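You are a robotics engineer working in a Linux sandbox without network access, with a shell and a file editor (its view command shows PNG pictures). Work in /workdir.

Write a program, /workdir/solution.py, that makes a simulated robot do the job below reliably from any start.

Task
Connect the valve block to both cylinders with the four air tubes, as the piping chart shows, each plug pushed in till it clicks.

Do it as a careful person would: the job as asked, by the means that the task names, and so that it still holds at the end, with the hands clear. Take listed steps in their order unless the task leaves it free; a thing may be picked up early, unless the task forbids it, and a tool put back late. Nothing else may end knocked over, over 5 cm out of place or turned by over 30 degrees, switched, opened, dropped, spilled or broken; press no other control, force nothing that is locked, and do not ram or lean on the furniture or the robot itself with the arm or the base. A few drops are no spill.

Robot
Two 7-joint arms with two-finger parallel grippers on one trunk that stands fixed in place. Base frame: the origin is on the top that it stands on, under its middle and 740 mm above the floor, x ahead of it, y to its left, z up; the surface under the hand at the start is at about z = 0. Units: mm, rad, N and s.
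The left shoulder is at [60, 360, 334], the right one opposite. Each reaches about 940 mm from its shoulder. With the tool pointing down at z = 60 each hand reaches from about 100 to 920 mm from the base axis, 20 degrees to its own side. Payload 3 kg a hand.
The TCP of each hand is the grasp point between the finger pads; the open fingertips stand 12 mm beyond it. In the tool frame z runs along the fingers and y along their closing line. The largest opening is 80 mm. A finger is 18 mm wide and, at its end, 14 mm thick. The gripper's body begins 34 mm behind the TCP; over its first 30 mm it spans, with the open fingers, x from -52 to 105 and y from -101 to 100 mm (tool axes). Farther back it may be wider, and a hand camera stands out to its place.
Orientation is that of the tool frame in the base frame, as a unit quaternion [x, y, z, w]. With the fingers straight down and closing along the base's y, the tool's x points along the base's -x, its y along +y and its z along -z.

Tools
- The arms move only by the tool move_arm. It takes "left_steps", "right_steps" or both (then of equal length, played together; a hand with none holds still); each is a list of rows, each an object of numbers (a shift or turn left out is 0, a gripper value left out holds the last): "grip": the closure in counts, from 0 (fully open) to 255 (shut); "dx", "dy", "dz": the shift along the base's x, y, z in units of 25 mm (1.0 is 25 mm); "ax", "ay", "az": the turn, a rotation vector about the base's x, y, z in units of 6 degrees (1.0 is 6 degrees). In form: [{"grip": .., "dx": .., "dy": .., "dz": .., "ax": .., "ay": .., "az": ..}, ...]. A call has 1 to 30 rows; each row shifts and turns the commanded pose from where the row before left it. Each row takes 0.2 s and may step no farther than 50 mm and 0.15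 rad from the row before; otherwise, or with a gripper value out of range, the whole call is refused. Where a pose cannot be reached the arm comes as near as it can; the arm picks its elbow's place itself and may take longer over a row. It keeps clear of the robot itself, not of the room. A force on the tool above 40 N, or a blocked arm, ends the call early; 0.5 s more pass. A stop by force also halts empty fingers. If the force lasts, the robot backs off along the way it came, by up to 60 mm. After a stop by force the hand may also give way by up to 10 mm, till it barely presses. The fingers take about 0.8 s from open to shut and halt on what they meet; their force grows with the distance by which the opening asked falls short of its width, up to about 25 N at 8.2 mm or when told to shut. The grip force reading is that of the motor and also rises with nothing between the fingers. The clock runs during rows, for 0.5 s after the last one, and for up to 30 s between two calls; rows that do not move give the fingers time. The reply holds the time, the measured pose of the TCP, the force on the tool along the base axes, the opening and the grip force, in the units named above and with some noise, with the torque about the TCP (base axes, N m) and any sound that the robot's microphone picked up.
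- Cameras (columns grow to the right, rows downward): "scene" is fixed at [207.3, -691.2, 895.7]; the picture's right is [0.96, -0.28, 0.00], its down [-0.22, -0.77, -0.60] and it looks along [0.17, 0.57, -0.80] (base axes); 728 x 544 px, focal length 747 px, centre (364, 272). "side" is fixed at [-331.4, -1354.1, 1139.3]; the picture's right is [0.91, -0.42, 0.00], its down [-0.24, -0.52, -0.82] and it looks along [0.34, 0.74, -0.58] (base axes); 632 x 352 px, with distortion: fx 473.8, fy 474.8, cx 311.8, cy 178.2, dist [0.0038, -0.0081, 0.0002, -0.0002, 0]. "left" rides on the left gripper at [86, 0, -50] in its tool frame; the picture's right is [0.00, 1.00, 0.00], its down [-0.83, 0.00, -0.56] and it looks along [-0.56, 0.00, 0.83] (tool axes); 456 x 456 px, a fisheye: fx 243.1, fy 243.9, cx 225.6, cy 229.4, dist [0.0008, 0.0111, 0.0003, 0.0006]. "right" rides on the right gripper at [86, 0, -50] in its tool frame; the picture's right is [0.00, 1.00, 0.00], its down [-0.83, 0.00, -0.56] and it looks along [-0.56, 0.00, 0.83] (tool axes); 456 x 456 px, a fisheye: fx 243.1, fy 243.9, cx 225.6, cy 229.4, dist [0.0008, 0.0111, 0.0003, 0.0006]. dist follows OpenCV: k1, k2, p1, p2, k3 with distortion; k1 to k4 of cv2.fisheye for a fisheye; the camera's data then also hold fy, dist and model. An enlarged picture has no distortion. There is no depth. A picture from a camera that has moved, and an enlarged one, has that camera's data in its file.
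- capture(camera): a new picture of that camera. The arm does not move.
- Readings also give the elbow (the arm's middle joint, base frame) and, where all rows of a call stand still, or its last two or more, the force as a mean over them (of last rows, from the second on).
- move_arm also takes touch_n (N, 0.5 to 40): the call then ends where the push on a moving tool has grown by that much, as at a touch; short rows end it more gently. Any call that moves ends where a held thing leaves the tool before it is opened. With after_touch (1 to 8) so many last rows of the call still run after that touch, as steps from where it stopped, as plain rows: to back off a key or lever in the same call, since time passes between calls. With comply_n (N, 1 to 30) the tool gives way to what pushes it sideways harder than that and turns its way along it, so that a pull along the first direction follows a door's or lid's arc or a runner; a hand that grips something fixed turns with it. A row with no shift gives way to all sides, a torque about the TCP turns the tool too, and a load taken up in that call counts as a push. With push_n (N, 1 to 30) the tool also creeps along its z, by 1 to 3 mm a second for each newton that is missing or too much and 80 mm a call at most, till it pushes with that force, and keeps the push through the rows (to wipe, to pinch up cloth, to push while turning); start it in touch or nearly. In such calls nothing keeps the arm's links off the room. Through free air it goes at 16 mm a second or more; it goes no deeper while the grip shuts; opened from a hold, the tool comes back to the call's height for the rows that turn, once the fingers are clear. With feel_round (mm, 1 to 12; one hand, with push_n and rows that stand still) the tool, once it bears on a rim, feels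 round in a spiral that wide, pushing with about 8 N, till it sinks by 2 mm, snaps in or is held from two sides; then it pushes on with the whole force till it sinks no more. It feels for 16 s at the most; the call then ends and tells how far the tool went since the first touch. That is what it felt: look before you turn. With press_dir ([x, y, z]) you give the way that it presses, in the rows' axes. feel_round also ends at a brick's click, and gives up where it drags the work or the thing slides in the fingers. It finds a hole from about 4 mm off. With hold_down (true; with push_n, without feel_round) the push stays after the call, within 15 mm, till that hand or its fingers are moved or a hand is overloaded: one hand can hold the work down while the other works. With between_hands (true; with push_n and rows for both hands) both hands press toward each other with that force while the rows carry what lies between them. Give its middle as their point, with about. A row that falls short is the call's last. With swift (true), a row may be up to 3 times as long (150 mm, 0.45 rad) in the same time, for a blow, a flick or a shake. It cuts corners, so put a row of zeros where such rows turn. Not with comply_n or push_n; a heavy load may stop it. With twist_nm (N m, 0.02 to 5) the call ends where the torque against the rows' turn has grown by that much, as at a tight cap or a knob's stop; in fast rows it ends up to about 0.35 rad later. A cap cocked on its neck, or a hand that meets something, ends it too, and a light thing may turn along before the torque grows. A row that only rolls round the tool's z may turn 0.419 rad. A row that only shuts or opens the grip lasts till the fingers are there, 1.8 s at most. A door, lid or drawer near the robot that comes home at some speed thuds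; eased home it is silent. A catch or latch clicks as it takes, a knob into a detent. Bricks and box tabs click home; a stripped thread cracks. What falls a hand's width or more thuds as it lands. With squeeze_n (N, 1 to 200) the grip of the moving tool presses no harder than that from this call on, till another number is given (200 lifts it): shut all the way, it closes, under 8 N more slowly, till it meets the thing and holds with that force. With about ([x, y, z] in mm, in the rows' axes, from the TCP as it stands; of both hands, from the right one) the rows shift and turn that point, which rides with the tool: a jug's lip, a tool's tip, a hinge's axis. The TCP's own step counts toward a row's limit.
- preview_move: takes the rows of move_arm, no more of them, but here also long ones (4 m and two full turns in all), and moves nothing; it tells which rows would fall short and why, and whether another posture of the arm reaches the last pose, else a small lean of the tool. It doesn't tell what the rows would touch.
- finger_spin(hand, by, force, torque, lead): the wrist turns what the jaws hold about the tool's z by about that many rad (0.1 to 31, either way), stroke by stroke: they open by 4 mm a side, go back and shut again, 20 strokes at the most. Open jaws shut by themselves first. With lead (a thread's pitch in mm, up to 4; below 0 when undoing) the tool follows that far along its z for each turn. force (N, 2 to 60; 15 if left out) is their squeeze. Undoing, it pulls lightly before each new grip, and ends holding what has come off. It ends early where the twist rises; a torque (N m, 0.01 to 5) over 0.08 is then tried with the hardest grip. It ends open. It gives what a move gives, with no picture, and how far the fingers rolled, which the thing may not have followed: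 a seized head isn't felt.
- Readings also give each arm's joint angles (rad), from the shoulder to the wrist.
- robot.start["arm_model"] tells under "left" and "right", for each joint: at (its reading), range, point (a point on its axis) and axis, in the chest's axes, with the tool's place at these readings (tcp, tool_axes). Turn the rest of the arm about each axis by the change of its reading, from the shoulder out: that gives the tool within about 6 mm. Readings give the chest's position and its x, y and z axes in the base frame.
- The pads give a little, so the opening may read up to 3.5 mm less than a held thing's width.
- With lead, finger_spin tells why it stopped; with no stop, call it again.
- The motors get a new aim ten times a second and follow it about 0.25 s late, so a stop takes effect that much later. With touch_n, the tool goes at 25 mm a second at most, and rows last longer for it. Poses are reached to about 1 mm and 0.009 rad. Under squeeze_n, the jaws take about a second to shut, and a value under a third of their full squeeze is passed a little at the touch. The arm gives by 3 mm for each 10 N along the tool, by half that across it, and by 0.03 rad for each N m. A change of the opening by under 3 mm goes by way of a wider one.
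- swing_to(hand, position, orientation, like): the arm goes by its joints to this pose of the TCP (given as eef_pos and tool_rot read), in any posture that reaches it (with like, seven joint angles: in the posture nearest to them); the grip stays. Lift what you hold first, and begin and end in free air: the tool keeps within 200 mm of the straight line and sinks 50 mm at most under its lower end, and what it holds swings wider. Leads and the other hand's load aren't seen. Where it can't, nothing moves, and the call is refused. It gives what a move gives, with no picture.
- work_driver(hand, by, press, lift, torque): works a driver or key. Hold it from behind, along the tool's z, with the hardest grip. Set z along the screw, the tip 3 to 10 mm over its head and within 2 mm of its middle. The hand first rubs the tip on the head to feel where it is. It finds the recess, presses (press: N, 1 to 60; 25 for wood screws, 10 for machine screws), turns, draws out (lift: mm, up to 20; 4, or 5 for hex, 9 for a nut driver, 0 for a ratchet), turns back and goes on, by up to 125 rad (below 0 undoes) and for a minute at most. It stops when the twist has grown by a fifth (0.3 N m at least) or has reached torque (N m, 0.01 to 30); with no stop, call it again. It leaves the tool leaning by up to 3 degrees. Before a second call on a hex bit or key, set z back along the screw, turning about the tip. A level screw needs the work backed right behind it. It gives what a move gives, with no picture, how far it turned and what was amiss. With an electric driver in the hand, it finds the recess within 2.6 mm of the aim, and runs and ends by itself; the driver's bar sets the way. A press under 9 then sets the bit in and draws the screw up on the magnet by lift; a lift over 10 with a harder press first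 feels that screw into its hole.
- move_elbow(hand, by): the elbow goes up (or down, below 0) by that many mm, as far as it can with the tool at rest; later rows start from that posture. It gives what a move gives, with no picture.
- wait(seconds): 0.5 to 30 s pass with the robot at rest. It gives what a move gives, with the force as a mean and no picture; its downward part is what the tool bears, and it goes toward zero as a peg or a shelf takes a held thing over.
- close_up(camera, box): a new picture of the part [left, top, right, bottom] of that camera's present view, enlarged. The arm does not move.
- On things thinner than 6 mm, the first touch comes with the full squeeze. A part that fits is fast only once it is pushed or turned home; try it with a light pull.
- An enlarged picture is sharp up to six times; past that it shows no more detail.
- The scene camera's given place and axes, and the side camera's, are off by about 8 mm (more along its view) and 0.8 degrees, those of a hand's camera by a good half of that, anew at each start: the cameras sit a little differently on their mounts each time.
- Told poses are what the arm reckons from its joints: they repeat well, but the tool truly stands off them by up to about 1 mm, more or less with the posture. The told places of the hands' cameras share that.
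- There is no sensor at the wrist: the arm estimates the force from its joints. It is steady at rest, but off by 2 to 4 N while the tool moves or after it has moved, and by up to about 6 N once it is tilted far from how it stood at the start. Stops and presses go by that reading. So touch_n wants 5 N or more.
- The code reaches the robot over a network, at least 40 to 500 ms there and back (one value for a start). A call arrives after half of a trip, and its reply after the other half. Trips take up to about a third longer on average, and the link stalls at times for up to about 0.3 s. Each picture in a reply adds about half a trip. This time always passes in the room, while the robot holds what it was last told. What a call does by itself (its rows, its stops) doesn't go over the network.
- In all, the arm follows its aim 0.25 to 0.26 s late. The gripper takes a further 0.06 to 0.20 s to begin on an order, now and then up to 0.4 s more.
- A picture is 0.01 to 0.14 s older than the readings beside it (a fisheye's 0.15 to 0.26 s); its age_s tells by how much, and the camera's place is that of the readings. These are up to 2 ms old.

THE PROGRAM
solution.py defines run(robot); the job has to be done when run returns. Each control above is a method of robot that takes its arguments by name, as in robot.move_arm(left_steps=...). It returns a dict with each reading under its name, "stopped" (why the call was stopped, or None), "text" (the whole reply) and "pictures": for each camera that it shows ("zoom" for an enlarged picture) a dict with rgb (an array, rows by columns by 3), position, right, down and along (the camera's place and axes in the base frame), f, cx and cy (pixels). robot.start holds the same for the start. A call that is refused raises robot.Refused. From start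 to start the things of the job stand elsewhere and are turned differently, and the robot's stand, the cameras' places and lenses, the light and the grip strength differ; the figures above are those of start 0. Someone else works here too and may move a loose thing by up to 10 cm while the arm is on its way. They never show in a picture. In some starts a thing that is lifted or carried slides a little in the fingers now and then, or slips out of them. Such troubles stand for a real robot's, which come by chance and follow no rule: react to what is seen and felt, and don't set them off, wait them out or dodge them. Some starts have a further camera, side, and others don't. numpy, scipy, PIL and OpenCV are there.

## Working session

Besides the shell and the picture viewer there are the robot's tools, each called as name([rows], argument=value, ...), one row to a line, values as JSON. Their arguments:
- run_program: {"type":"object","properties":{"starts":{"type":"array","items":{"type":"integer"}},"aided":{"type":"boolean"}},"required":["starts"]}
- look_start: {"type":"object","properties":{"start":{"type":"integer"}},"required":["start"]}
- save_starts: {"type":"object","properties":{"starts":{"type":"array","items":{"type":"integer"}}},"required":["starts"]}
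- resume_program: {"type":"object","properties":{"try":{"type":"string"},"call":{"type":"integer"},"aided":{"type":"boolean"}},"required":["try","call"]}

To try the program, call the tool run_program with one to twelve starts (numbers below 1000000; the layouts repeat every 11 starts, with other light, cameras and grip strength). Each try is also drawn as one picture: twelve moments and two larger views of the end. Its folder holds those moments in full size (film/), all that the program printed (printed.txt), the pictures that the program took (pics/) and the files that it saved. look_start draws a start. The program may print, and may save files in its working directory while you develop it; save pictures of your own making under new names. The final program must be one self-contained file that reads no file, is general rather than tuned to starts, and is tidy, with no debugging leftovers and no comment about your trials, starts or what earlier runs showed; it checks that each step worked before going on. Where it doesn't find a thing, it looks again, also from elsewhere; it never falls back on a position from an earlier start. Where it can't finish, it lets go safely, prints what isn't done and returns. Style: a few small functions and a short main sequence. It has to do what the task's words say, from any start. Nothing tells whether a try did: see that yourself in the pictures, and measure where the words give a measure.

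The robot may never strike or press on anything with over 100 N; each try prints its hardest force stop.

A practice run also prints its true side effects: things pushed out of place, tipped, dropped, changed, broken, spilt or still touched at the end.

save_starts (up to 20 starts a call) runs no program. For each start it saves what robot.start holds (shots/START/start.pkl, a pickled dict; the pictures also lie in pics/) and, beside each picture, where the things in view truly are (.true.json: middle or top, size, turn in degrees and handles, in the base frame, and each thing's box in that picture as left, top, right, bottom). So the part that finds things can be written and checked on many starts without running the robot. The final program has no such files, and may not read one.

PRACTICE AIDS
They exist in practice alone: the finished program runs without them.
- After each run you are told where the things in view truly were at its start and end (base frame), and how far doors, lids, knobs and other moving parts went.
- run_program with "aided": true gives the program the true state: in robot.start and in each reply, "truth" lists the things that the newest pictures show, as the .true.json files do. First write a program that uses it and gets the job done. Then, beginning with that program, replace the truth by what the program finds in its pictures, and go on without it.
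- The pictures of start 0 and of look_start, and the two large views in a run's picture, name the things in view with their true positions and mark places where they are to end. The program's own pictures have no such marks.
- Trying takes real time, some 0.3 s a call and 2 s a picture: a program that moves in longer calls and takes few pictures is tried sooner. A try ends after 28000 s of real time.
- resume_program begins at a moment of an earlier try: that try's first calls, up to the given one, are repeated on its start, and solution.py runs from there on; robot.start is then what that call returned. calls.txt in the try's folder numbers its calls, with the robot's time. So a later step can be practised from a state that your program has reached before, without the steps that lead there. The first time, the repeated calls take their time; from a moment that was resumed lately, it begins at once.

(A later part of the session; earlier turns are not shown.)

```bash
cd /workdir && cat v/ep_d.txt | tail -50 && wc -l src/*.py && cat build.sh && ps aux | grep -c episode
```

```text
d 200 L2 ok 18 rrkDDSFvSFvDSvbFSF D3:1/19 D4:17/19 D11:15/19 134s cpu 12
d 201 L3 ok 27 rkrvvkr!DrkrvSFDrSFvrDSFvrSF D7:10/19 D14:1/19 D20:5/19 224s cpu 29
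d 202 L4 ok 20 rrkvrDrSDkFrDSFSbFSF D5:6/19 D8:3/5 D12:10/19 158s cpu 13
d 203 L5 ok 17 krkrSDvDkFSFSFvSF D5:1/5 D7:4/5 100s cpu 9
d 205 L7 FAIL 1 r stuck 13s cpu 5
d 204 L6 ok 19 DrDrkkDSFvvSFrSFrSF D0:8/19 D2:5/19 D6:17/19 155s cpu 19
d 206 L8 ok 30 krkrDrvSFSFrDvSDbbbbbbbbbbrFSF D4:17/19 D12:17/19 D15:2/5 216s cpu 22
d 207 L9 ok 28 rkrrrvkDkrvSDkDkFvvrSFvrSFSF D7:7/19 D12:3/5 D14:3/5 244s cpu 29
d 208 L10 ok 15 rrDDDSFkSFrSFSF D2:14/19 D3:17/19 D4:2/19 137s cpu 12
d 209 L0 ok 20 rkrkDSDvkDkFvSFkSFSF D4:18/19 D6:2/5 D9:3/5 112s cpu 16
d 210 L1 ok 19 krrDrSFS!D!vDvFrSFrSF D3:11/19 D8:17/19 D10:1/5 157s cpu 11
d 211 L2 ok 18 rrkrSFDvrDrSFDSFSF D6:6/19 D9:12/19 D13:17/19 168s cpu 11
d 212 L3 ok 25 rkrvrvrrvSDbFrDDSFrSFvrSF D10:3/5 D14:4/19 D15:18/19 204s cpu 25
   40 src/a_head.py
  131 src/b_cam.py
  190 src/c_map.py
  121 src/d_arm.py
  201 src/e_grip.py
  252 src/f_plan.py
  316 src/g_act.py
 1251 total
#!/bin/bash
# build.sh [final|dev|lite|exp FILE] [MAXN]
cd /workdir
cat src/*.py > solution.py
if [ "$1" = exp ]; then cat dev/dbg.py $2 >> solution.py
elif [ "$1" != final ]; then echo "INHAND=$([ "$1" = lite ] && echo False || echo True); MAXN=${2:-26}" >> solution.py; cat dev/dbg.py dev/wrap.py >> solution.py; fi
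python -m py_compile solution.py
4
```

```bash
cd /workdir && cat src/a_head.py src/b_cam.py
```

```text
"""Connect the valve block to both cylinders with the four air tubes."""
import functools
import heapq
import itertools
import re
from collections import namedtuple

import cv2
import numpy as np
from scipy.ndimage import map_coordinates
from scipy.optimize import least_squares
from scipy.spatial.distance import cdist
from scipy.spatial.transform import Rotation

# The piping chart, in an order in which each tube's free plug comes to lie clear of the loops before it.
CHART = [("black", "STOPPER IN", "1B"), ("blue", "STOPPER OUT", "1A"),
         ("black", "2B", "CLAMP IN"), ("blue", "2A", "CLAMP OUT")]
PARTNER = {a: b for _, *pair in CHART for a, b in (pair, pair[::-1])}
COLOUR = {port: colour for colour, *pair in CHART for port in pair}
# Each port's place along the block's face (mm, to the left).
PORTS = {"CLAMP IN": 196, "CLAMP OUT": 124, "1A": 60, "1B": 20, "2A": -20, "2B": -60,
         "STOPPER OUT": -124, "STOPPER IN": -196}
PORT_HEIGHT = 45.0
UP = np.array([0.0, 0.0, 1.0])


def heading(yaw):
    """Level unit vector(s) at an angle in degrees."""
    a = np.radians(yaw)
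    return np.stack([np.cos(a), np.sin(a), np.zeros_like(a)], -1)


def bearing(v):
    return np.degrees(np.arctan2(v[..., 1], v[..., 0]))


def wrap(angle):
    return (angle + 180) % 360 - 180


# ---------------------------------------------------------------- cameras and the block

class View:
    """A picture and its camera, corrected by the error of its mount (shift, turn)."""

    def __init__(self, picture, mount=np.zeros(6)):
        self.picture = picture
        axes = np.array([picture[k] for k in ("right", "down", "along")], float)
        self.position = np.asarray(picture["position"], float) + mount[:3] @ axes
        self.axes = Rotation.from_rotvec(mount[3:]).as_matrix() @ axes

    def pixel(self, points):
        p = self.picture
        c = (points - self.position) @ self.axes.T
        if p.get("model") == "fisheye":
            r = np.maximum(np.hypot(c[..., 0], c[..., 1]), 1e-9)
            a = np.arctan2(r, c[..., 2])
            scale = a * np.polyval([*p["dist"][::-1], 1], a * a) / r
        else:
            scale = 1 / np.maximum(c[..., 2], 1e-3)
        return np.stack([p["cx"] + p["f"] * c[..., 0] * scale,
                         p["cy"] + p.get("fy", p["f"]) * c[..., 1] * scale], -1)

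    def sample(self, points):
        """Colours at a grid of points, and how far inside the picture each one lies."""
        uv = self.pixel(points).astype(np.float32)
        rgb = np.asarray(self.picture["rgb"], np.float32)
        size = np.array(rgb.shape[1::-1]) - 1
        inside = np.minimum(uv, size - uv).min(-1)
        colours = cv2.remap(rgb, uv[..., 0], uv[..., 1], cv2.INTER_LINEAR,
                            borderMode=cv2.BORDER_REPLICATE)
        return colours + 4, inside

    def onto(self, points, z):
        """Where the lines of sight through these points meet the height z."""
        rays = points - self.position
        return self.position + rays * (z - self.position[2]) / rays[..., 2:]


class Block:
    """The face with the eight ports: the middle of their row, and the way into them."""

    def __init__(self, pose):
        self.pose = np.array(pose, float)
        self.middle, self.yaw = self.pose[:3], self.pose[3]
        self.inward, self.left = heading(self.yaw), heading(self.yaw + 90)

    def port(self, name):
        return self.middle + PORTS[name] * self.left

    def collar(self, name):
        """Where the collar of a plug that is home in this port ends."""
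        return self.port(name) - 33 * self.inward

    def local(self, points):
        """Depth behind the face, place along it and height over the table."""
        d = points - self.middle
        return np.stack([d @ self.inward, d @ self.left, d[..., 2] + PORT_HEIGHT], -1)


def grid(xs, ys, z):
    return np.stack(np.broadcast_arrays(xs[:, None], ys[None, :], float(z)), -1)


def blur(image, sigma):
    return cv2.GaussianBlur(image, (0, 0), sigma)


def blueness(rgb):
    return np.log(rgb[..., 2] / rgb[..., 0])


def radius_map(half, step=1.0):
    span = np.arange(-half, half + step / 2, step)
    return np.hypot(*np.meshgrid(span, span))


def find_block(view):
    """The pose at which all eight ports fall on blue spots, or None."""
    xs, ys = np.arange(150.0, 560), np.arange(-600.0, 600)
    blue = blur(blueness(view.sample(grid(xs, ys, PORT_HEIGHT))[0]), 3)
    around = cv2.dilate(blue, (np.abs(radius_map(17) - 16) < 1).astype(np.uint8))
    spots = cv2.dilate(np.clip(blue - around, 0, 0.2), np.ones((5, 5)))
    best, pose = 0.7, None
    for yaw in np.arange(-30, 30.5, 0.5):
        shifts = [np.round(-s * heading(yaw + 90)[:2]).astype(int) for s in PORTS.values()]
        total = blur(sum(np.roll(spots, shift, (0, 1)) for shift in shifts), 1.5)
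        i, j = np.unravel_index(total.argmax(), total.shape)
        if total[i, j] > best:
            best, pose = total[i, j], [xs[i], ys[j], PORT_HEIGHT, yaw]
    return pose and Block(pose)


def find_ring(view, block, name, reach):
    """The pixel at the middle of a port's blue ring, or None where it isn't seen."""
    step = 0.4
    span = np.arange(-12 - reach, 12 + reach + step / 2, step)
    patch = block.port(name) + span[:, None, None] * UP + span[None, :, None] * block.left
    rgb, inside = view.sample(patch)
    ring = blur((np.abs(radius_map(12, step) - 6) < 2.6).astype(np.float32), 1.2 / step)
    match = cv2.matchTemplate(blur(blueness(rgb), 1), ring, cv2.TM_CCOEFF_NORMED)
    i, j = np.unravel_index(match.argmax(), match.shape)
    if inside.min() < 0 or match[i, j] < 0.7 or min(i, j) == 0 or max(i, j) == len(match) - 1:
        return None
    weight = np.maximum(match - 0.93 * match[i, j], 0)
    middle = len(ring) // 2
    centres = patch[middle:middle + len(match), middle:middle + len(match)]
    return view.pixel((centres * weight[..., None]).sum((0, 1)) / weight.sum())


def calibrate(pictures, block):
    """Fit the block's pose and the camera's mount to the rings seen from several sides."""
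    mount = np.zeros(6)
    for reach in (14, 4):
        seen = [(p, name, find_ring(View(p, mount), block, name, reach))
                for p in pictures for name in PORTS]
        seen = [s for s in seen if s[2] is not None]
        if len(seen) < 14:
            return None

        def misfit(x):
            pixels = [View(p, x[4:]).pixel(Block(x[:4]).port(n)) - uv for p, n, uv in seen]
            return np.r_[np.ravel(pixels) / 0.4, x[4:7] / 5, x[7:] / 0.012, (x[2] - PORT_HEIGHT) / 0.5]

        x = least_squares(misfit, np.r_[block.pose, mount], loss="soft_l1", x_scale="jac").x
        block, mount = Block(x[:4]), x[4:]
    if np.median(np.abs(misfit(x))) > 2:
        return None
    return block, mount
```

```bash
cd /workdir && cat src/f_plan.py
```

```text
# ---------------------------------------------------------------- choosing the next move

# A pile is the tubes as (colour, tube) pairs; where two of them cross, the later one lies on top.
# A step of a plan: the tube at this place in the pile is taken by this hold, and the pile becomes this one.
# If the tube is slid and not carried, stop is where the stroke ends.
Step = namedtuple("Step", "cost place hold pile stop", defaults=[None])
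# A move for an arm: grip, go along way, then push the plug into port or let go. Goal is the hold it leads to.
Move = namedtuple("Move", "kind colour grip way port goal")
BURDEN = 0.8            # the cost of lifting a tube that another one lies on


def filled_ports(pile):
    return {port for _, tube in pile for port in tube.ports}


def next_pair(pile):
    """The colour and ports that the next loose tube goes to; none while one is half connected."""
    filled = filled_ports(pile)
    if all(PARTNER[port] in filled for port in filled):
        for colour, *ports in CHART:
            if not filled & set(ports) and any(c == colour and not tube.ports for c, tube in pile):
                return colour, ports
    return None, []


def mark_obstacles(table):
    """Add to a map how high the other things stand, and the distance to the small ones, which can tip."""
    small = cv2.morphologyEx(table.layers["brass"], cv2.MORPH_OPEN, np.ones((9, 9))) > 0.5
    bulky = cv2.morphologyEx(table.layers["filled"] * table.open * table.seen, cv2.MORPH_OPEN,
                             np.ones((41, 41))) > 0.7
    tops = np.select([bulky, small, ~table.seen], [175.0, 42.0, 55.0], -50.0)
    tops[[0, -1]] = tops[:, [0, -1]] = 55.0
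    table.layers["top"] = cv2.dilate(tops, np.ones((11, 11)))
    table.layers["gap"] = cv2.distanceTransform((~small).astype(np.uint8), cv2.DIST_L2, 3)


class Planner:
    """Searches for the cheapest steps from the tubes as they are seen to the next plug's going in."""

    def __init__(self, table, block, setbacks):
        self.table, self.block, self.setbacks = table, block, setbacks
        mark_obstacles(table)
        self.lanes = [lane for lane in LANES if table.at("gap", lane.balls).min() > 30]
        self.lane_costs = np.array([lane.points[:, 0].mean() / 150 + 0.25 * (lane.points[0, 1] > 0) - 0.45
                                    for lane in self.lanes])
        self.bends = {port: [bent(block, port, load) for load in np.arange(2.25, 5.1, 0.25)]
                      for port in PORTS}
        self.loops = {port: looped(block, port) for port in PORTS}
        for name in ("holds", "crowding", "crossing", "astray", "plugging", "in_the_way", "on_lanes"):
            setattr(self, name, functools.cache(getattr(self, name)))

    def awkwardness(self, poses):
        """The cost of low poses for their nearness to the robot, the block and other things."""
        points = hand_points(poses, HAND)
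        depth, along, z = np.moveaxis(self.block.local(points), -1, 0)
        top = self.table.at("top", points)
        for front, width, height in ((-9, 255, 7), (-2, 262, 83), (1, 62, 109), (22, 62, 132)):
            top = np.maximum(top, np.where((depth > front) & (abs(along) < width), height, -50))
        margin = reach_margin(poses)
        cost = 0.4 * ramp(-margin, -20, 0) + 10 * ramp(-margin, 0, 25)
        for place, weight in self.setbacks:
            cost += weight * (abs(poses - place).max(-1) < (30 if place[4] < 0 and weight < NEVER else 12))
        return cost + NEVER * ((z < top).any(-1) | (margin < -25))

    def hazard(self, before, after):
        """The cost of a tube's sliding from one place to another near things that it could upset."""
        gaps = self.table.at("gap", np.linspace(before, np.broadcast_to(after, before.shape), 9)).min(1)
        return max(0, min(gaps[0], 45) - gaps.min()) / 8

    def holds(self, tube):
        """The poses of a tube's holds, and what each costs whatever the other tubes do."""
        grips, exist = grips_on(tube, self.block)
        cost = self.awkwardness(grips) + NEVER * ~exist + OVERHANG / 500 * (KIND == "tube")
        if tube.ports and tube.doubt[0]:
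            shifts = np.outer([-1, 1], [tube.doubt[0], 0, 0, 0, 0])[:, None]
            cost[0, :2] += 0.4 * np.minimum(self.awkwardness(grips[0, :2] + shifts), 3).sum(0)
        return grips, cost + self.hazard(tube.points, [200, 0, 0]) * ~SLIDING

    def crowding(self, tube, other):
        """For each hold on a tube, the cost of another one's being near the fingers or under the hand."""
        grips, own = self.holds(tube)
        cost, usable = np.zeros(own.shape), own < NEVER
        room = finger_room(KIND[usable], grips[usable], other.balls)
        spread = 5 + np.hypot(tube.doubt[AT[usable], None], other.balls[:, 4])
        collision = np.interp(-room / spread, [-1, 0.3, 1], [0, 4.5, 13])
        cost[usable] = (0.4 * ramp(-room, -25, -4) + collision).max(1)
        if other.ports:
            depth, along, z = np.moveaxis(self.block.local(hand_points(grips, HAND)), -1, 0)
            for port in other.ports:
                cost += NEVER * ((depth > -46) & (abs(along - PORTS[port]) < 14) & (z < 57)).any(-1)
        return cost * np.where(SLIDING, 0.4, 1)

    def crossing(self, a, b):
        """How likely it is that two tubes lie across each other."""
        a, b = a.balls, b.balls
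        spread = 5 + np.hypot(a[:, 4, None], b[:, 4])
        return ramp((a[:, 3, None] + b[:, 3] - cdist(a[:, :2], b[:, :2])) / spread, -1, 0.3).max()

    def astray(self, tube):
        """How far (mm) a loose tube reaches into the room that the loops will take up."""
        return 0 if tube.ports else max(self.block.local(tube.points)[:, 0].max() + 152, 0)

    def progress(self, pile):
        """Grows with each plug put in and each tube laid by. The tube that is next needn't be laid by."""
        strays = [colour for colour, tube in pile if self.astray(tube)]
        return 5 * len(filled_ports(pile)) - len(strays) * (strays != [next_pair(pile)[0]])

    def due(self, pile):
        """The places in the pile of the tubes that progress waits for."""
        next_colour = next_pair(pile)[0]
        needs = [(len(tube.ports) == 1, self.astray(tube) > 0, colour == next_colour and not tube.ports)
                 for colour, tube in pile]
        return next((np.flatnonzero(need) for need in zip(*needs) if any(need)), [])

    def costs(self, pile, place):
        """The cost of each hold on the tube at this place in the pile."""
        tube = pile[place][1]
        cost = self.holds(tube)[1]
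        for k, (_, other) in enumerate(pile):
            if k != place:
                burden = (k > place) * self.crossing(tube, other) * (BURDEN + 1.5 * bool(other.ports))
                cost = cost + self.crowding(tube, other) + burden * ~SLIDING
        return cost

    def plugging(self, tube, port):
        """The cost of each hold for putting its plug into a port, so that a plain loop comes of it."""
        grips = self.holds(tube)[0]
        turn = np.sign(PORTS[PARTNER[port]] - PORTS[port])
        clear_of_valves = (LEAN == PITCH) | (abs(PORTS[port]) > 170)
        in_reach = (LEAN == 0) | (arm_for(grips) * self.block.port(port)[1] > -315)
        fits = (KIND == "plug") & (grips[..., 3] * turn < 30 * bool(tube.ports)) & clear_of_valves & in_reach
        return np.where(fits, 0.1 * (LEAN == 0), NEVER)

    def in_the_way(self, other, port):
        """What another tube adds to the cost of each way in which a tube from this port may come to lie."""
        return np.array([self.crowding(bend, other)[0, 0] for bend in self.bends[port]])

    def landing(self, port, tube, others):
        """The best new way for a tube to lie from this port, with the cost of taking its free plug then."""
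        bends = self.bends[port]
        as_now = bool(tube.ports) & (cdist([bend.points[0] for bend in bends], tube.points[:1])[:, 0] < 15)
        costs = [self.holds(bend)[1][0, 0] for bend in bends] + NEVER * as_now
        costs = costs + sum(self.in_the_way(other, port) for other in others)
        return costs.min(), bends[costs.argmin()]

    def on_lanes(self, other):
        """For each lane, the cost of laying a tube there, across this one or close by its right plug."""
        def hindrance(a, b):
            plug = min(a.points[[0, LAST]], key=lambda point: point[1]) - [0, ON_PLUG, 0]
            return ramp(-cdist([plug], b.balls[:, :3]).min(), -45, -20)

        weight = 3 if other.ports else 0.8 if self.astray(other) else 0.25
        return np.array([weight * self.crossing(lane, other) + 0.5 * hindrance(lane, other)
                         + 0.5 * hindrance(other, lane) for lane in self.lanes])

    def slide(self, pile, place, hold, stop):
        """The step in which the shut fingers slide the tube at this place, and any that they meet."""
        own = pile[place][1]
        start = self.holds(own)[0][hold]
        after = tuple((colour, swept(tube, start, stop)) for colour, tube in pile)
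        cost = 0.6 + self.awkwardness(stop) + max(OVERHANG[hold] - 50, 0) / 100
        for k, ((_, tube), (_, moved)) in enumerate(zip(pile, after)):
            cost += 0.7 * (moved is not tube) + self.hazard(tube.points, moved.points)
            if tube.ports and k != place:
                cost += 1.5 * (cdist(np.linspace(start, stop, 8)[:, :2], tube.balls[:, :2]).min() < 16)
                goes_under = not RAKING[hold] and (k > place or self.crossing(own, tube) < 0.5)
                cost += 2 * goes_under * self.crossing(after[place][1], tube)
        return Step(cost, place, hold, after, stop)

    def slides(self, pile, place, costs):
        for hold in zip(*np.nonzero(SLIDING & (costs < 4))):
            for stop in stroke_ends(self.holds(pile[place][1])[0][hold], self.block):
                step = self.slide(pile, place, hold, stop)
                yield step._replace(cost=step.cost + costs[hold])

    def places(self, pile, place):
        """Where the tube at this place can be carried, with what that adds to each hold's cost."""
        (colour, tube), (next_colour, ports) = pile[place], next_pair(pile)
        others = [other for _, other in pile if other is not tube]
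        if tube.ports and PARTNER[tube.ports[0]] not in filled_ports(pile):
            yield self.plugging(tube, PARTNER[tube.ports[0]]), self.loops[PARTNER[tube.ports[0]]]
        for port in ports * (colour == next_colour and not tube.ports):
            cost, bend = self.landing(port, tube, others)
            yield self.plugging(tube, port) + 0.8 * cost + sum(map(self.astray, others)) / 3, bend
        if tube.ports:
            options = [(0.5 + 3 * ramp(OVERHANG, 80, 180), self.landing(tube.ports[0], tube, others)[1])]
        else:
            costs = self.lane_costs + 0.2 * (colour == next_colour) + sum(map(self.on_lanes, others))
            options = zip(costs, self.lanes)
        arms = arm_for(self.holds(tube)[0])
        for cost, after in options:
            puts, awkward = self.holds(after)
            if after is not tube and after not in others:
                yield 1 + cost + 0.5 * awkward[0] + NEVER * (SLIDING | (arms != arm_for(puts[0]))), after

    def carries(self, pile, place, costs):
        """The steps in which the tube at this place is carried: the best two of each sort."""
        options = [(costs + extra, after) for extra, after in self.places(pile, place)]
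        colour, rest, sorts = pile[place][0], pile[:place] + pile[place + 1:], []
        for total, after in sorted(options, key=lambda option: option[0].min()):
            hold = divmod(total.argmin(), total.shape[1])
            sorts.append((hold[0], len(after.ports), self.astray(after) > 0))
            if sorts.count(sorts[-1]) <= 2:
                yield Step(total[hold], place, hold, rest + ((colour, after),))

    def steps(self, pile, depth):
        """The steps worth thinking of: at first any, later on only those that carry a tube which is due."""
        for place in self.due(pile) if depth else range(len(pile)):
            if len(pile[place][1].ports) < 2:
                costs = self.costs(pile, place)
                yield from self.carries(pile, place, costs)
                yield from () if depth else self.slides(pile, place, costs)

    def search(self, start):
        """The first of the cheapest three steps to some progress, else one that shifts a due tube."""
        def put(cost, first, pile=None, depth=0):
            heapq.heappush(queue, (cost, next(count), depth, pile, first))

        queue, count, level = [], itertools.count(), self.progress(start)
        put(0, None, start)
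        while queue:
            spent, _, depth, pile, first = heapq.heappop(queue)
            if pile is None:
                return first
            steps = [step for step in self.steps(pile, depth) if step.cost < 35]
            for step in steps:
                if self.progress(step.pile) > level and not SLIDING[step.hold]:
                    put(spent + step.cost, first or step)
                elif depth < 2:
                    put(spent + step.cost, first or step, step.pile, depth + 1)
            if depth == 1 and first.place in self.due(start):
                outlook = min([step.cost for step in steps], default=35)
                put(spent + 6 + 3 * SLIDING[first.hold] + 0.3 * outlook, first)
        return None

    def move(self, pile, step):
        """The arm's move that makes a step."""
        (colour, tube), hold, after = pile[step.place], step.hold, step.pile[-1][1]
        kind, grip = KIND[hold], self.holds(tube)[0][hold]
        if SLIDING[hold]:
            return Move(kind, colour, grip, [step.stop], None, step.stop)
        port = next((p for p in after.ports if p not in tube.ports), None)
        goal = self.holds(after)[0][0, 0 if port else hold[1]]
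        put = at_port(self.block, port, 48, grip) if port else goal + [0, 0, 4, 0, 0]
        if tube.ports:
            way = way_across(grip, put, 115 if port else min(60 + 0.4 * OVERHANG[hold], 90))
        else:
            way = way_over(grip, TUBE_LENGTH + 55 - OVERHANG[hold], tube.points[LAST * (1 - hold[0])],
                           after.ends[0 if port else 1], put)
        return Move(kind, colour, grip, way, port, goal)
```

```bash
cd /workdir && cat src/g_act.py
```

```text
# ---------------------------------------------------------------- looking

SURVEY = ([25, 75, 225, 275], [127, 75, 327, 275], [226, 75, 426, 275])
AIM = [128, 72, 328, 272]


def stand_back(arm):
    here = arm.pose()
    arm.go(*[raised(p, max(p[2], here[2])) for p in way_to(here)[::-1]])
    arm.to_lookout()


def locate_block(arm):
    """Find the ports, and with them how this arm's camera sits. Gives whether that worked."""
    for aside in (0, -60, 60):
        arm.go(LOOK + [0, aside, 0, 0, 0])
        views = [arm.view()]
        block = find_block(views[0])
        if block:
            x, y = min(block.middle[0] - 75, 300), block.middle[1] / 2
            for place in ([x - 20, y, 190, 0, 0], [x, y + 70, 130, -35, 0],
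                          [x, y, 110, 0, PITCH], [x, y - 70, 130, 35, 0]):
                arm.go(np.array(place))
                views.append(arm.view())
            stand_back(arm)
            fit = calibrate([view.picture for view in views], block)
            if fit:
                arm.block, arm.mount = fit
                return True
    return False


def stacked(table, pile, foreseen):
    """The pile in the order that was foreseen, put right where one colour is seen to cover the other."""
    def place_before(pair):
        return np.argmin([cdist(pair[1].points, tube.points).min(1).mean() + 1e3 * (colour != pair[0])
                          for colour, tube in foreseen] or [0])

    pile = sorted(pile, key=place_before)
    for lower, upper in 2 * list(itertools.permutations(pile, 2)):
        a, b = (table.eye.onto(tube.points, table.z) for _, tube in (lower, upper))
        shared = a[cdist(a, np.linspace(b[:-1], b[1:], 4).reshape(-1, 3)).min(1) < 2.5]
        if lower[0] != upper[0] and len(shared) and pile.index(lower) > pile.index(upper):
            if table.at(upper[0], shared).mean() > 0.75:
                pile.remove(upper)
                pile.insert(pile.index(lower) + 1, upper)
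    return tuple(pile)


def shows_plug(table, block, port):
    collar = block.collar(port) + np.outer([2, 5, 8], block.inward)
    return table.at(COLOUR[port], table.eye.onto(collar, table.z)).mean() > 0.25


def survey(arm, clicked, foreseen, aside):
    """From the lookout or beside it: a map of the table, the ports that are filled, and the pile of tubes."""
    if aside:
        arm.go(LOOK + [0, aside, 0, 0, 0])
    views = [arm.view(box) for box in SURVEY]
    table = Map(views, arm.block, 6, (-60, -500), (arm.block.middle[0] + 30, 380))
    filled = {port for port in clicked if shows_plug(table, arm.block, port)}
    pile = [(colour, tube) for colour in ("blue", "black") for tube in
            find_tubes(table, arm.block, colour, [port for port in sorted(filled) if COLOUR[port] == colour])]
    return table, filled, stacked(table, pile, foreseen)


def aim(arm, move):
    """Look again from over a grip. Gives the grip put right, or None if the tube isn't there."""
    grip, ahead = move.grip, heading(move.grip[3])
    spot = grip[:3] * [1, 1, 0] + (7 if move.kind == "plug" else 4) * UP
    near = Map([arm.view(AIM)], arm.block, spot[2], spot[:2] - 75, spot[:2] + 75)
    if move.kind == "plug":
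        for end in near.plugs(move.colour, near.open):
            shift, turn = end.rear + ON_PLUG * heading(end.yaw) - spot, wrap(end.yaw - grip[3])
            if end.score > 0.35 and np.linalg.norm(shift) < 14 and abs(turn) < 25:
                return grip + [*shift, turn, 0]
        return None
    aside, turn = (a.reshape(-1, 1) for a in np.meshgrid(np.arange(-9, 9.1, 0.5), np.arange(-20, 21, 4)))
    shifts = aside * np.cross(UP, ahead)
    lines = spot + shifts[:, None] + np.arange(-10, 11, 2)[:, None] * heading(grip[3] + turn)
    near.layers["soft"] = blur(near.layers[move.colour], 2)
    fit = near.at("soft", lines).mean(1) - 0.005 * abs(aside[:, 0])
    return grip + [*shifts[fit.argmax()], 0, 0] if fit.max() > 0.4 else None


# ---------------------------------------------------------------- handling tubes

WIDTHS = {"plug": (12, 17.5), "tube": (2.5, 8)}
SEATED, ON_BODY, BEHIND_COLLAR = 13, 27, 55     # gaps between the face and the fingers at a plug in its port


def holding(arm, kind):
    return WIDTHS[kind][0] < arm.read("opening") < WIDTHS[kind][1]


def lower(arm, goal):
    """Bring the fingers down to a pose, feeling their way. Gives how far (mm) they stay over it."""
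    if arm.pose()[2] > goal[2] + 30:
        arm.go(raised(goal, goal[2] + 25), step=25)
    for step in (3, 2):
        stopped = arm.go(goal, step=step, touch_n=8)
        if arm.pose()[2] < goal[2] + 2:
            break
        if "blocked" in str(stopped):
            arm.drop_elbow()
    return arm.pose()[2] - goal[2]


def take(arm, move):
    """Grip a tube. Gives the pose at which the fingers have it, or None."""
    if arm.go(*way_to(move.grip)):
        return None
    across = -arm.side * move.grip[1]
    if not 30 < across < 90:
        arm.take_posture(way_to(move.grip)[-1], REACHING_ACROSS if across > 30 else FOLDED_BACK)
    arm.grip(OPENING[move.kind])
    grip = aim(arm, move)
    if grip is not None and lower(arm, grip) < 2.5:
        arm.grip(0)
        if holding(arm, move.kind):
            return arm.pose()
        arm.grip(OPENING[move.kind])
    return None


def carry(arm, kind, way):
    """Go along a way, up to its last pose but one. Gives whether the fingers still have the tube."""
    return not arm.go(*way[:-1], step=18) and holding(arm, kind)


def lay_down(arm, kind, place):
    """Let go at a place on the table or, if the arm doesn't get down there, farther out."""
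    down = any(lower(arm, place + [ahead, 0, 0, 0, 0]) < 15 for ahead in (0, 40, 80))
    arm.grip(OPENING[kind] + 2)
    return down


def put_back(arm, kind, way):
    """Go back along a way, as far as the fingers have come, and let go where it began."""
    here = np.linalg.norm(np.array(way)[1:, :3] - arm.pose()[:3], axis=1).argmin() + 1
    if arm.read("opening") > WIDTHS["tube"][0]:
        arm.go(*way[here:0:-1], step=18)
        lay_down(arm, kind, way[0] + [0, 0, 3, 0, 0])


def slide(arm, move):
    """Rake or shove a tube over the table with the shut fingers. Gives whether they got down to it."""
    if arm.go(*way_to(move.grip)):
        return False
    arm.grip(0)
    down = lower(arm, move.grip) < 6
    if down and arm.go(move.goal, step=5, touch_n=12):
        arm.go(move.goal + [0, 0, 1, 0, 0], step=5, touch_n=12)
    return down


def press_anew(arm, port, grip, gap):
    """Grip what sticks out of a port at this gap from the face and push. Gives whether it was there."""
    arm.grip(OPENING["plug"])
    arm.go(at_port(arm.block, port, gap, grip), step=5, touch_n=10)
    there = arm.grip(0) > WIDTHS["tube"][0]
    if there:
        arm.go(at_port(arm.block, port, max(gap - 22, SEATED), grip), step=2, touch_n=24)
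    return there


def push_home(arm, port, grip):
    """Push the held plug into its port. Gives whether it clicked.

    If it meets the rim, the hand feels for the hole. As the plug can slide in the fingers,
    the last push is from behind its collar.
    """
    def entered():
        return "snap" in arm.sounds or arm.block.local(arm.pose()[:3])[0] > -ON_BODY

    arm.heard("snap")
    arm.go(at_port(arm.block, port, 48, grip), step=5)
    arm.go(at_port(arm.block, port, SEATED, grip), step=2, touch_n=24)
    if not entered():
        arm.play([row()] * 3, push_n=22, feel_round=6, press_dir=arm.block.inward.tolist())
    for _ in range(2 if entered() else 0):
        press_anew(arm, port, grip, BEHIND_COLLAR)
        if "snap" in arm.sounds or not press_anew(arm, port, grip, ON_BODY):
            break
    return arm.heard("snap")


def leave_port(arm):
    arm.grip(OPENING["plug"] + 2)
    arm.go(arm.pose() - [*14 * arm.block.inward, 0, 0], step=5)


def plug_in(arm, move, grip):
    """Bring the held plug down before its port and push it in. Gives whether it clicked."""
    clicked = lower(arm, move.way[-1]) < 15 and holding(arm, "plug") and push_home(arm, move.port, grip)
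    if clicked:
        leave_port(arm)
    else:
        arm.go(move.way[-1], step=5, touch_n=20)
        arm.heard("pop")
    return clicked


def perform(arm, move):
    """Make a move. Gives whether it went as meant."""
    if move.kind not in OPENING:
        return slide(arm, move)
    grip = take(arm, move)
    if grip is None:
        return False
    if carry(arm, move.kind, move.way):
        if not move.port:
            return lay_down(arm, move.kind, move.way[-1])
        if plug_in(arm, move, grip):
            return True
    put_back(arm, move.kind, [grip] + move.way)
    return False


def press_again(arm, port):
    """Press the plug in a port once more."""
    grip = on_table(0 * UP, 0, PITCH * (arm.side * arm.block.port(port)[1] > -315))
    seat = at_port(arm.block, port, ON_BODY, grip)
    arm.go(raised(seat, 130))
    arm.grip(OPENING["plug"])
    if lower(arm, seat) < 2.5:
        if press_anew(arm, port, grip, ON_BODY):
            press_anew(arm, port, grip, BEHIND_COLLAR)
        leave_port(arm)
    arm.go(raised(arm.pose(), 130))


# ---------------------------------------------------------------- the job

class Job:
    def __init__(self, robot):
        self.arms = {side: Arm(robot, side) for side in (1, -1)}
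        self.arm = None         # the one at work; the other is parked
        self.clicked = set()    # the ports in which a plug was heard to click
        self.filled = set()     # those of them in which it was seen at the last look
        self.foreseen = ()      # the pile as the last move should have left it
        self.setbacks = []      # (pose, cost) of holds that were out of reach or have been tried

    def use(self, side):
        if self.arm is not self.arms[side]:
            self.rest()
            self.arm = self.arms[side]
            self.arm.to_lookout()
        return self.arm

    def rest(self):
        if self.arm:
            self.arm.park()
        self.arm = None

    def get_ready(self):
        for arm in self.arms.values():
            arm.park()
        return all(locate_block(self.use(side)) for side in (-1, 1))

    def choose(self, table, pile):
        """The best move whose whole way an arm can go, with that arm at hand, or None."""
        for _ in range(10):
            planner = Planner(table, self.arm.block, self.setbacks)
            step = planner.search(pile)
            if not step:
                break
            move = planner.move(pile, step)
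            arm, approach = self.use(arm_for(move.grip).item()), way_to(move.grip) + [move.grip]
            if arm.can_reach(*approach, *move.way):
                self.foreseen = step.pile
                return move
            if arm.can_reach(*approach):
                self.setbacks += [(move.grip, 0.7), (move.goal, 2)]
            else:
                self.setbacks.append((move.grip, NEVER))
        return None

    def next_move(self):
        """Look, if need be from elsewhere too, and give the move to make. None when done or at a loss."""
        for aside, last_resort in ((0, False), (70, False), (-70, False), (1, True)):
            table, self.filled, pile = survey(self.arm, self.clicked, self.foreseen, aside)
            if self.filled == set(PORTS):
                break
            if last_resort:
                self.setbacks.clear()
            move = (len(pile) == len(CHART) or last_resort) and self.choose(table, pile)
            if move:
                return move
        return None

    def secure_plugs(self):
        """After the sound of a plug coming loose, press them all in again."""
        if any([arm.heard("pop") for arm in self.arms.values()]):
            for port in sorted(self.clicked, key=PORTS.get):
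                press_again(self.use(1 if self.arm.block.port(port)[1] < 0 else -1), port)
            stand_back(self.arm)

    def connect(self):
        """Look, make the best move, and so on till all the ports are filled."""
        for move in itertools.islice(iter(self.next_move, None), 70):
            done = perform(self.arm, move)
            self.setbacks.append((move.grip, 0.7 if done else 1.5))
            if done and move.port:
                self.clicked.add(move.port)
            stand_back(self.arm)
            self.secure_plugs()


def run(robot):
    job = Job(robot)
    if job.get_ready():
        job.connect()
    job.rest()
    missing = [port for port in PORTS if port not in job.filled]
    print("Not done: no plug in " + ", ".join(missing) if missing else "All four tubes are connected.")
```

```bash
cd /workdir && cat src/c_map.py src/d_arm.py
```

```text
# ---------------------------------------------------------------- plugs and tubes

TUBE_LENGTH = 372.0     # between the collars
STRIDE = 4.0            # step in following a tube
LAST = 46               # a tube is kept as the points 0 to LAST
SHARE = np.linspace(0, 1, LAST + 1)


def ramp(value, low, high):
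    return np.clip((value - low) / (high - low), 0, 1)


class Map:
    """What lies at height z, seen from above, at one pixel a millimetre."""

    def __init__(self, views, block, z, low, high):
        self.eye, self.low, self.z = views[0], np.array(low, float), z
        self.points = grid(np.arange(low[0], high[0]), np.arange(low[1], high[1]), z)
        tone = np.zeros(self.points.shape[:2] + (2,), np.float32)
        best = np.zeros(tone.shape[:2])
        for view in views:
            rgb, inside = view.sample(self.points)
            part = np.stack([np.log(rgb.mean(-1)), blueness(rgb)], -1)
            warm = (inside > 0) & (part[..., 1] < np.percentile(part[inside > 0, 1], 50))
            tone[inside > best] = (part - np.median(part[warm], 0))[inside > best]
            best = np.maximum(best, inside)
        self.seen = best > 0
        place = block.local(self.points)
        self.open = (place[..., 0] < -7) | (np.abs(place[..., 1]) > 255)
        table = (self.seen & (np.abs(blur(tone[..., 1], 2)) < 0.15)).astype(np.float32)
        tone -= blur(tone * table[..., None], 20) / (blur(table, 20)[..., None] + 0.02)
        light, blue = np.moveaxis(blur(tone, 0.8), -1, 0)
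        self.layers = {"brass": ramp(-blue, 0.2, 0.4), "blue": ramp(blue, 0.6, 1.0),
                       "filled": np.maximum(ramp(blue, 0.06, 0.24), ramp(-light, 0.5, 0.8))}
        self.layers["black"] = (ramp(-light, 0.2, 0.5) * ramp(blue, 0.0, 0.15)
                                * (1 - self.layers["blue"]))
        self.layers["filled"][~self.seen] = 1

    def at(self, layer, points):
        return map_coordinates(self.layers[layer], np.moveaxis(points[..., :2] - self.low, -1, 0),
                               order=1, mode="nearest")

    def plug_score(self, colour, rear, yaw):
        """How well a plug fits whose collar ends at rear and whose tip points along yaw."""
        along, across = heading(yaw)[..., None, :], heading(yaw + 90)[..., None, :]

        def mean(layer, ahead, aside):
            s, t = np.array(list(itertools.product(ahead, aside))).T[..., None]
            return self.at(layer, rear[..., None, :] + s * along + t * across).mean(-1)

        def flanks(layer, ahead, aside):
            a, b = mean(layer, ahead, [aside]), mean(layer, ahead, [-aside])
            return 0.7 * np.minimum(a, b) + 0.3 * np.maximum(a, b)

        collar = mean(colour, (2, 6, 10), (-4.5, -1.5, 1.5, 4.5))
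        body = mean("filled", (16, 22, 28), (-4.5, 0, 4.5))
        neck = mean(colour, (-4, -9, -14), (-1.5, 1.5)) - flanks(colour, (-3, -6, -9), 5.5)
        stem = mean("filled", (36, 41), (0,)) - flanks("filled", (38, 43, 48), 7)
        metal = 1 - mean(colour, (15, 19, 24), (-3, 0, 3))
        alone = 1 - flanks("filled", (6, 16, 26), 11)
        return collar * body * (0.3 * neck + 0.15 * stem + 0.35 * metal + 0.2 * alone)

    def refine(self, colour, rear, yaw):
        for step in (2, 1, 0.4):
            moves = np.array(list(itertools.product((-2, -1, 0, 1, 2), repeat=3))) * step
            rears, yaws = rear + moves * [1, 1, 0], yaw + 2 * moves[:, 2]
            scores = self.plug_score(colour, rears, yaws)
            weight = np.maximum(scores - scores.max() + 0.02, 0)
            rear, yaw = np.average(rears, 0, weight), np.average(yaws, 0, weight)
        return End(rear, yaw, scores.max())

    def plugs(self, colour, allowed):
        """The likeliest loose plugs of one colour, best first."""
        cores = blur(self.layers[colour], 3)
        peaks = (cores > 0.55) & (cores > cv2.dilate(cores, np.ones((9, 9))) - 0.04) & allowed
        middles = self.points[::2, ::2][peaks[::2, ::2]][:, None]
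        yaws = np.arange(0.0, 360, 10) + np.zeros(middles.shape[:1] + (1,))
        rears = middles - 6 * heading(yaws)
        scores = self.plug_score(colour, rears, yaws)
        found = []
        while len(found) < 10 and scores.size and scores.max() > 0.2:
            best = np.unravel_index(scores.argmax(), scores.shape)
            found.append(self.refine(colour, rears[best], yaws[best]))
            scores[(np.linalg.norm(rears - found[-1].rear, axis=-1) < 14)
                   & (np.abs(wrap(yaws - found[-1].yaw)) < 75)] = 0
            scores[best] = 0
        return found

    def trace(self, colour, start, ends):
        """Follow a tube from one end. Gives {end reached or None: (cost, points)}."""
        turns = np.array([0, -3, 3, -7, 7, -13, 13.0])
        place, yaw, cost = start.rear[None], np.array([start.yaw + 180.0]), np.zeros(1)
        history, arrivals = [], {}

        def arrive(end, costs):
            i = costs.argmin()
            if costs[i] < arrivals.get(end, (1e3,))[0]:
                arrivals[end] = costs[i], len(history), i

        for n in range(1, int(1.2 * TUBE_LENGTH / STRIDE)):
            parent = np.repeat(np.arange(len(yaw)), len(turns))
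            turn = np.tile(turns, len(yaw))
            yaw = yaw[parent] + turn
            place = place[parent] + STRIDE * heading(yaw - turn / 2)
            cost = cost[parent] + (turn / 9) ** 2 + self.at("off " + colour, place)
            order = np.argsort(cost)
            cell = np.round(np.c_[place[order, :2] / 1.5, yaw[order] % 360 / 6]) @ [1e6, 1e2, 1]
            keep = order[np.sort(np.unique(cell, return_index=True)[1])[:1200]]
            place, yaw, cost = place[keep], yaw[keep], cost[keep]
            history.append((place, parent[keep]))
            for end in [None, *ends] if n * STRIDE > 0.8 * TUBE_LENGTH else []:
                raised = sum(bool(e and e.port) for e in (start, end))
                length = ((n * STRIDE - TUBE_LENGTH * (1 + 0.045 * raised)) / (9 + 4 * raised)) ** 2
                if end is None:
                    arrive(None, cost + 20 * length)
                elif end is not start:
                    miss = np.linalg.norm(place - end.rear, axis=-1)
                    arrive(end, cost + length + (miss / 3) ** 2 + (wrap(yaw - end.yaw) / 15) ** 2)
        paths = {}
        for end, (total, n, i) in arrivals.items():
            points = []
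            for places, parents in history[:n][::-1]:
                points.append(places[i])
                i = parents[i]
            paths[end] = total, np.array([start.rear, *points[::-1]])
        return paths


class End:
    """A tube's plug: where its collar ends, the way it points, and the port that it is in."""

    def __init__(self, rear, yaw, score=1.0, port=None):
        self.rear, self.yaw, self.score, self.port = rear, wrap(yaw), score, port


class Tube:
    """A tube's middle line from its first end to its second, a loose one first. A hidden end is None.

    The doubt tells by how many mm each end of a tube that is only foreseen may lie elsewhere.
    """

    def __init__(self, ends, points, eye=None, doubt=(0, 0)):
        if ends[0] and ends[0].port:
            ends, points = ends[::-1], points[::-1]
        self.ends, self.doubt = ends, np.interp(SHARE, [0, 1], doubt)
        self.ports = [e.port for e in ends if e and e.port]
        along = np.linspace(0, 1, len(points))
        self.points = np.stack([np.interp(SHARE, along, c) for c in points.T], -1)
        heights = (3 + 0 * SHARE, 24 - 21 * np.cos(np.pi * ramp(SHARE, 0.15, 1)),
                   PORT_HEIGHT - 10 * np.sin(np.pi * SHARE))[len(self.ports)]
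        if eye:
            self.points = eye.onto(self.points, heights[:, None])
        self.points[:, 2] = heights
        balls = [np.c_[self.points, 3 + 0 * SHARE, self.doubt]]
        for end, spread in zip(ends, doubt):
            if end:
                middles = end.rear + np.outer([6, 13, 20, 26, 38, 45], heading(end.yaw))
                balls.append(np.c_[middles, [7, 8, 8, 8, 3, 3], [spread] * 6])
        if len(self.ports) == 2:
            inside = (self.points + self.points[::-1])[:LAST // 2 - 3:2] / 2
            balls.append(np.c_[inside, [(15, 0)] * len(inside)])
        self.balls = np.concatenate(balls)      # x, y, z, radius and doubt; they also fill a loop


def find_tubes(table, block, colour, plugged):
    """The two tubes of one colour that together explain the map best."""
    bulky = cv2.morphologyEx(table.layers["filled"] * table.open, cv2.MORPH_OPEN, np.ones((31, 31)))
    own = blur(table.layers[colour] * (1 - bulky) * table.open, 1)
    table.layers["off " + colour] = (1 - own) * (3 - 2.2 * table.layers["filled"]) + 2 * ~table.open
    fixed = [End(table.eye.onto(block.collar(p), table.z), block.yaw, port=p) for p in plugged]
    ends = fixed + [e for e in table.plugs(colour, table.open & (bulky < 0.7))
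                    if all(np.linalg.norm(e.rear - f.rear) > 16 for f in fixed)]
    options = []
    for start in ends:
        for end, (cost, points) in table.trace(colour, start, ends).items():
            gain = sum(200 if e.port else 60 * (e.score - 0.15) for e in (start, end) if e)
            options.append((cost - gain, [start, end], points))

    def joint_cost(pair):
        (cost_a, ends_a, a), (cost_b, ends_b, b) = pair
        return cost_a + cost_b + 1.5 * (cdist(a, b).min(1) < 3).sum()

    pairs = [(a, b) for a, b in itertools.combinations(options, 2)
             if not any(e and e in b[1] for e in a[1])]
    best = min(pairs, key=joint_cost) if pairs else sorted(options, key=lambda o: o[0])[:1]
    for end in fixed:
        end.rear = block.collar(end.port)
    return [Tube(ends, points, table.eye) for cost, ends, points in best if cost < 40]


# ---------------------------------------------------------------- moving an arm

DOWN = Rotation.from_quat([0, 1, 0, 0])
LOOK = np.array([210.0, 0, 320, 0, -15])
# Postures (joint angles, the same for either arm) that keep the wrist bent and the elbow off the body.
OVER_THE_MIDDLE = [1.0, -0.1, 0.1, 2.3, 0, 1.0, 1.1]
REACHING_ACROSS = [0.7, 0.5, 0.7, 2.2, -1.5, 0.4, 1.1]
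FOLDED_BACK = [2.4, 0.3, -1.0, 2.8, 2.0, 0.3, -1.6]


def pose(point, yaw, pitch):
    """A tool pose. The fingers lean by pitch toward yaw; the camera is on the other side."""
    return np.array([*point, yaw, pitch], float)


def raised(p, z):
    return np.array([p[0], p[1], z, p[3], p[4]])


def within_turn(yaw, side):
    """The same direction, counted the way that the left (1) or right (-1) wrist turns to it."""
    return wrap(yaw + 80 * side) - 80 * side


def attitude(p):
    return Rotation.from_euler("yz", [-p[4], p[3]], degrees=True) * DOWN


def row(shift=(0, 0, 0), turn=(0, 0, 0)):
    values = [*np.divide(shift, 25), *np.divide(turn, np.radians(6))]
    return dict(zip(("dx", "dy", "dz", "ax", "ay", "az"), map(float, values)))


class Arm:
    def __init__(self, robot, side):
        self.robot, self.side, self.name = robot, side, "left" if side > 0 else "right"
        self.reply, self.sounds = robot.start, ""
        self.mount, self.block = np.zeros(6), None

    def call(self, control, **arguments):
        """Use one of the robot's controls. A refused call counts as one that stopped at once."""
        try:
            reply = getattr(self.robot, control)(**arguments)
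        except self.robot.Refused:
            return {**self.reply, "stopped": "refused", "text": ""}
        self.sounds += str(reply.get("heard") or "")
        return reply

    def heard(self, sound):
        """Whether this sound has come since it was last asked for."""
        came, self.sounds = sound in self.sounds, self.sounds.replace(sound, "")
        return came

    def read(self, key):
        return np.array(self.reply[f"{self.name}_{key}"], float)

    def pose(self):
        turn = Rotation.from_quat(self.read("tool_rot"))
        yaw = within_turn(bearing(turn.apply([0, 1, 0])) - 90, self.side)
        lean = turn.apply([0, 0, 1])
        return pose(self.read("eef_pos"), yaw, np.degrees(np.arctan2(lean @ heading(yaw), -lean[2])))

    def legs(self, poses, step, turn_step):
        """For each of these poses, the rows that lead to it from the one before."""
        at, turned = self.pose(), Rotation.from_quat(self.read("tool_rot"))
        legs = []
        for goal in poses:
            d = goal - at
            n = int(max(np.linalg.norm(d[:3]) / step, np.linalg.norm(d[3:]) / turn_step)) + 1
            turns = [turned] + [attitude(p) for p in np.linspace(at, goal, n + 1)[1:]]
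            legs.append([row(d[:3] / n, (b * a.inv()).as_rotvec()) for a, b in zip(turns, turns[1:])])
            at, turned = goal, turns[-1]
        return legs

    def play(self, rows, **options):
        self.reply = self.call("move_arm", **{self.name + "_steps": rows}, **options)

    def go(self, *poses, step=40, **options):
        """Move through poses, as near to each as the arm can. Gives the reason for an early stop, or None."""
        legs = self.legs(poses, step, min(8, 2 + step / 5))
        rows = sum(legs, []) + [row()]
        for played in range(0, len(rows), 30):
            self.play(rows[played:played + 30], **options)
            short = re.search(r"out of reach.*?row (\d+)", self.reply["text"])
            if self.reply["stopped"]:
                return self.reply["stopped"]
            if short:
                later = poses[np.searchsorted(np.cumsum([*map(len, legs)]), played + int(short[1])) + 1:]
                return self.go(*later, step=step, **options) if later else None
        return None

    def grip(self, opening):
        self.play([{"grip": int(round(255 * (1 - opening / 80)))}])
        return float(self.read("opening"))

    def can_reach(self, *poses):
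        choices = (sum(self.legs(poses, step, step / 3), []) for step in (60, 90, 135, 200, 2000))
        rows = next(rows for rows in choices if len(rows) <= 30)
        return "every row is in reach" in self.call("preview_move", **{self.name + "_steps": rows})["text"]

    def drop_elbow(self):
        self.reply = self.call("move_elbow", hand=self.name, by=-60)

    def take_posture(self, p, joints):
        self.reply = self.call("swing_to", hand=self.name, position=p[:3].tolist(),
                               orientation=attitude(p).as_quat().tolist(), like=joints)

    def to_lookout(self):
        """Go to where the camera sees the whole table."""
        self.go(LOOK)
        self.take_posture(LOOK, OVER_THE_MIDDLE)

    def park(self):
        self.go(raised(self.pose(), 450), pose([380, 380 * self.side, 600], 0, 0))

    def view(self, box=None):
        if box is None:
            return View(self.call("capture", camera=self.name)["pictures"][self.name], self.mount)
        return View(self.call("close_up", camera=self.name, box=box)["pictures"]["zoom"], self.mount)
```

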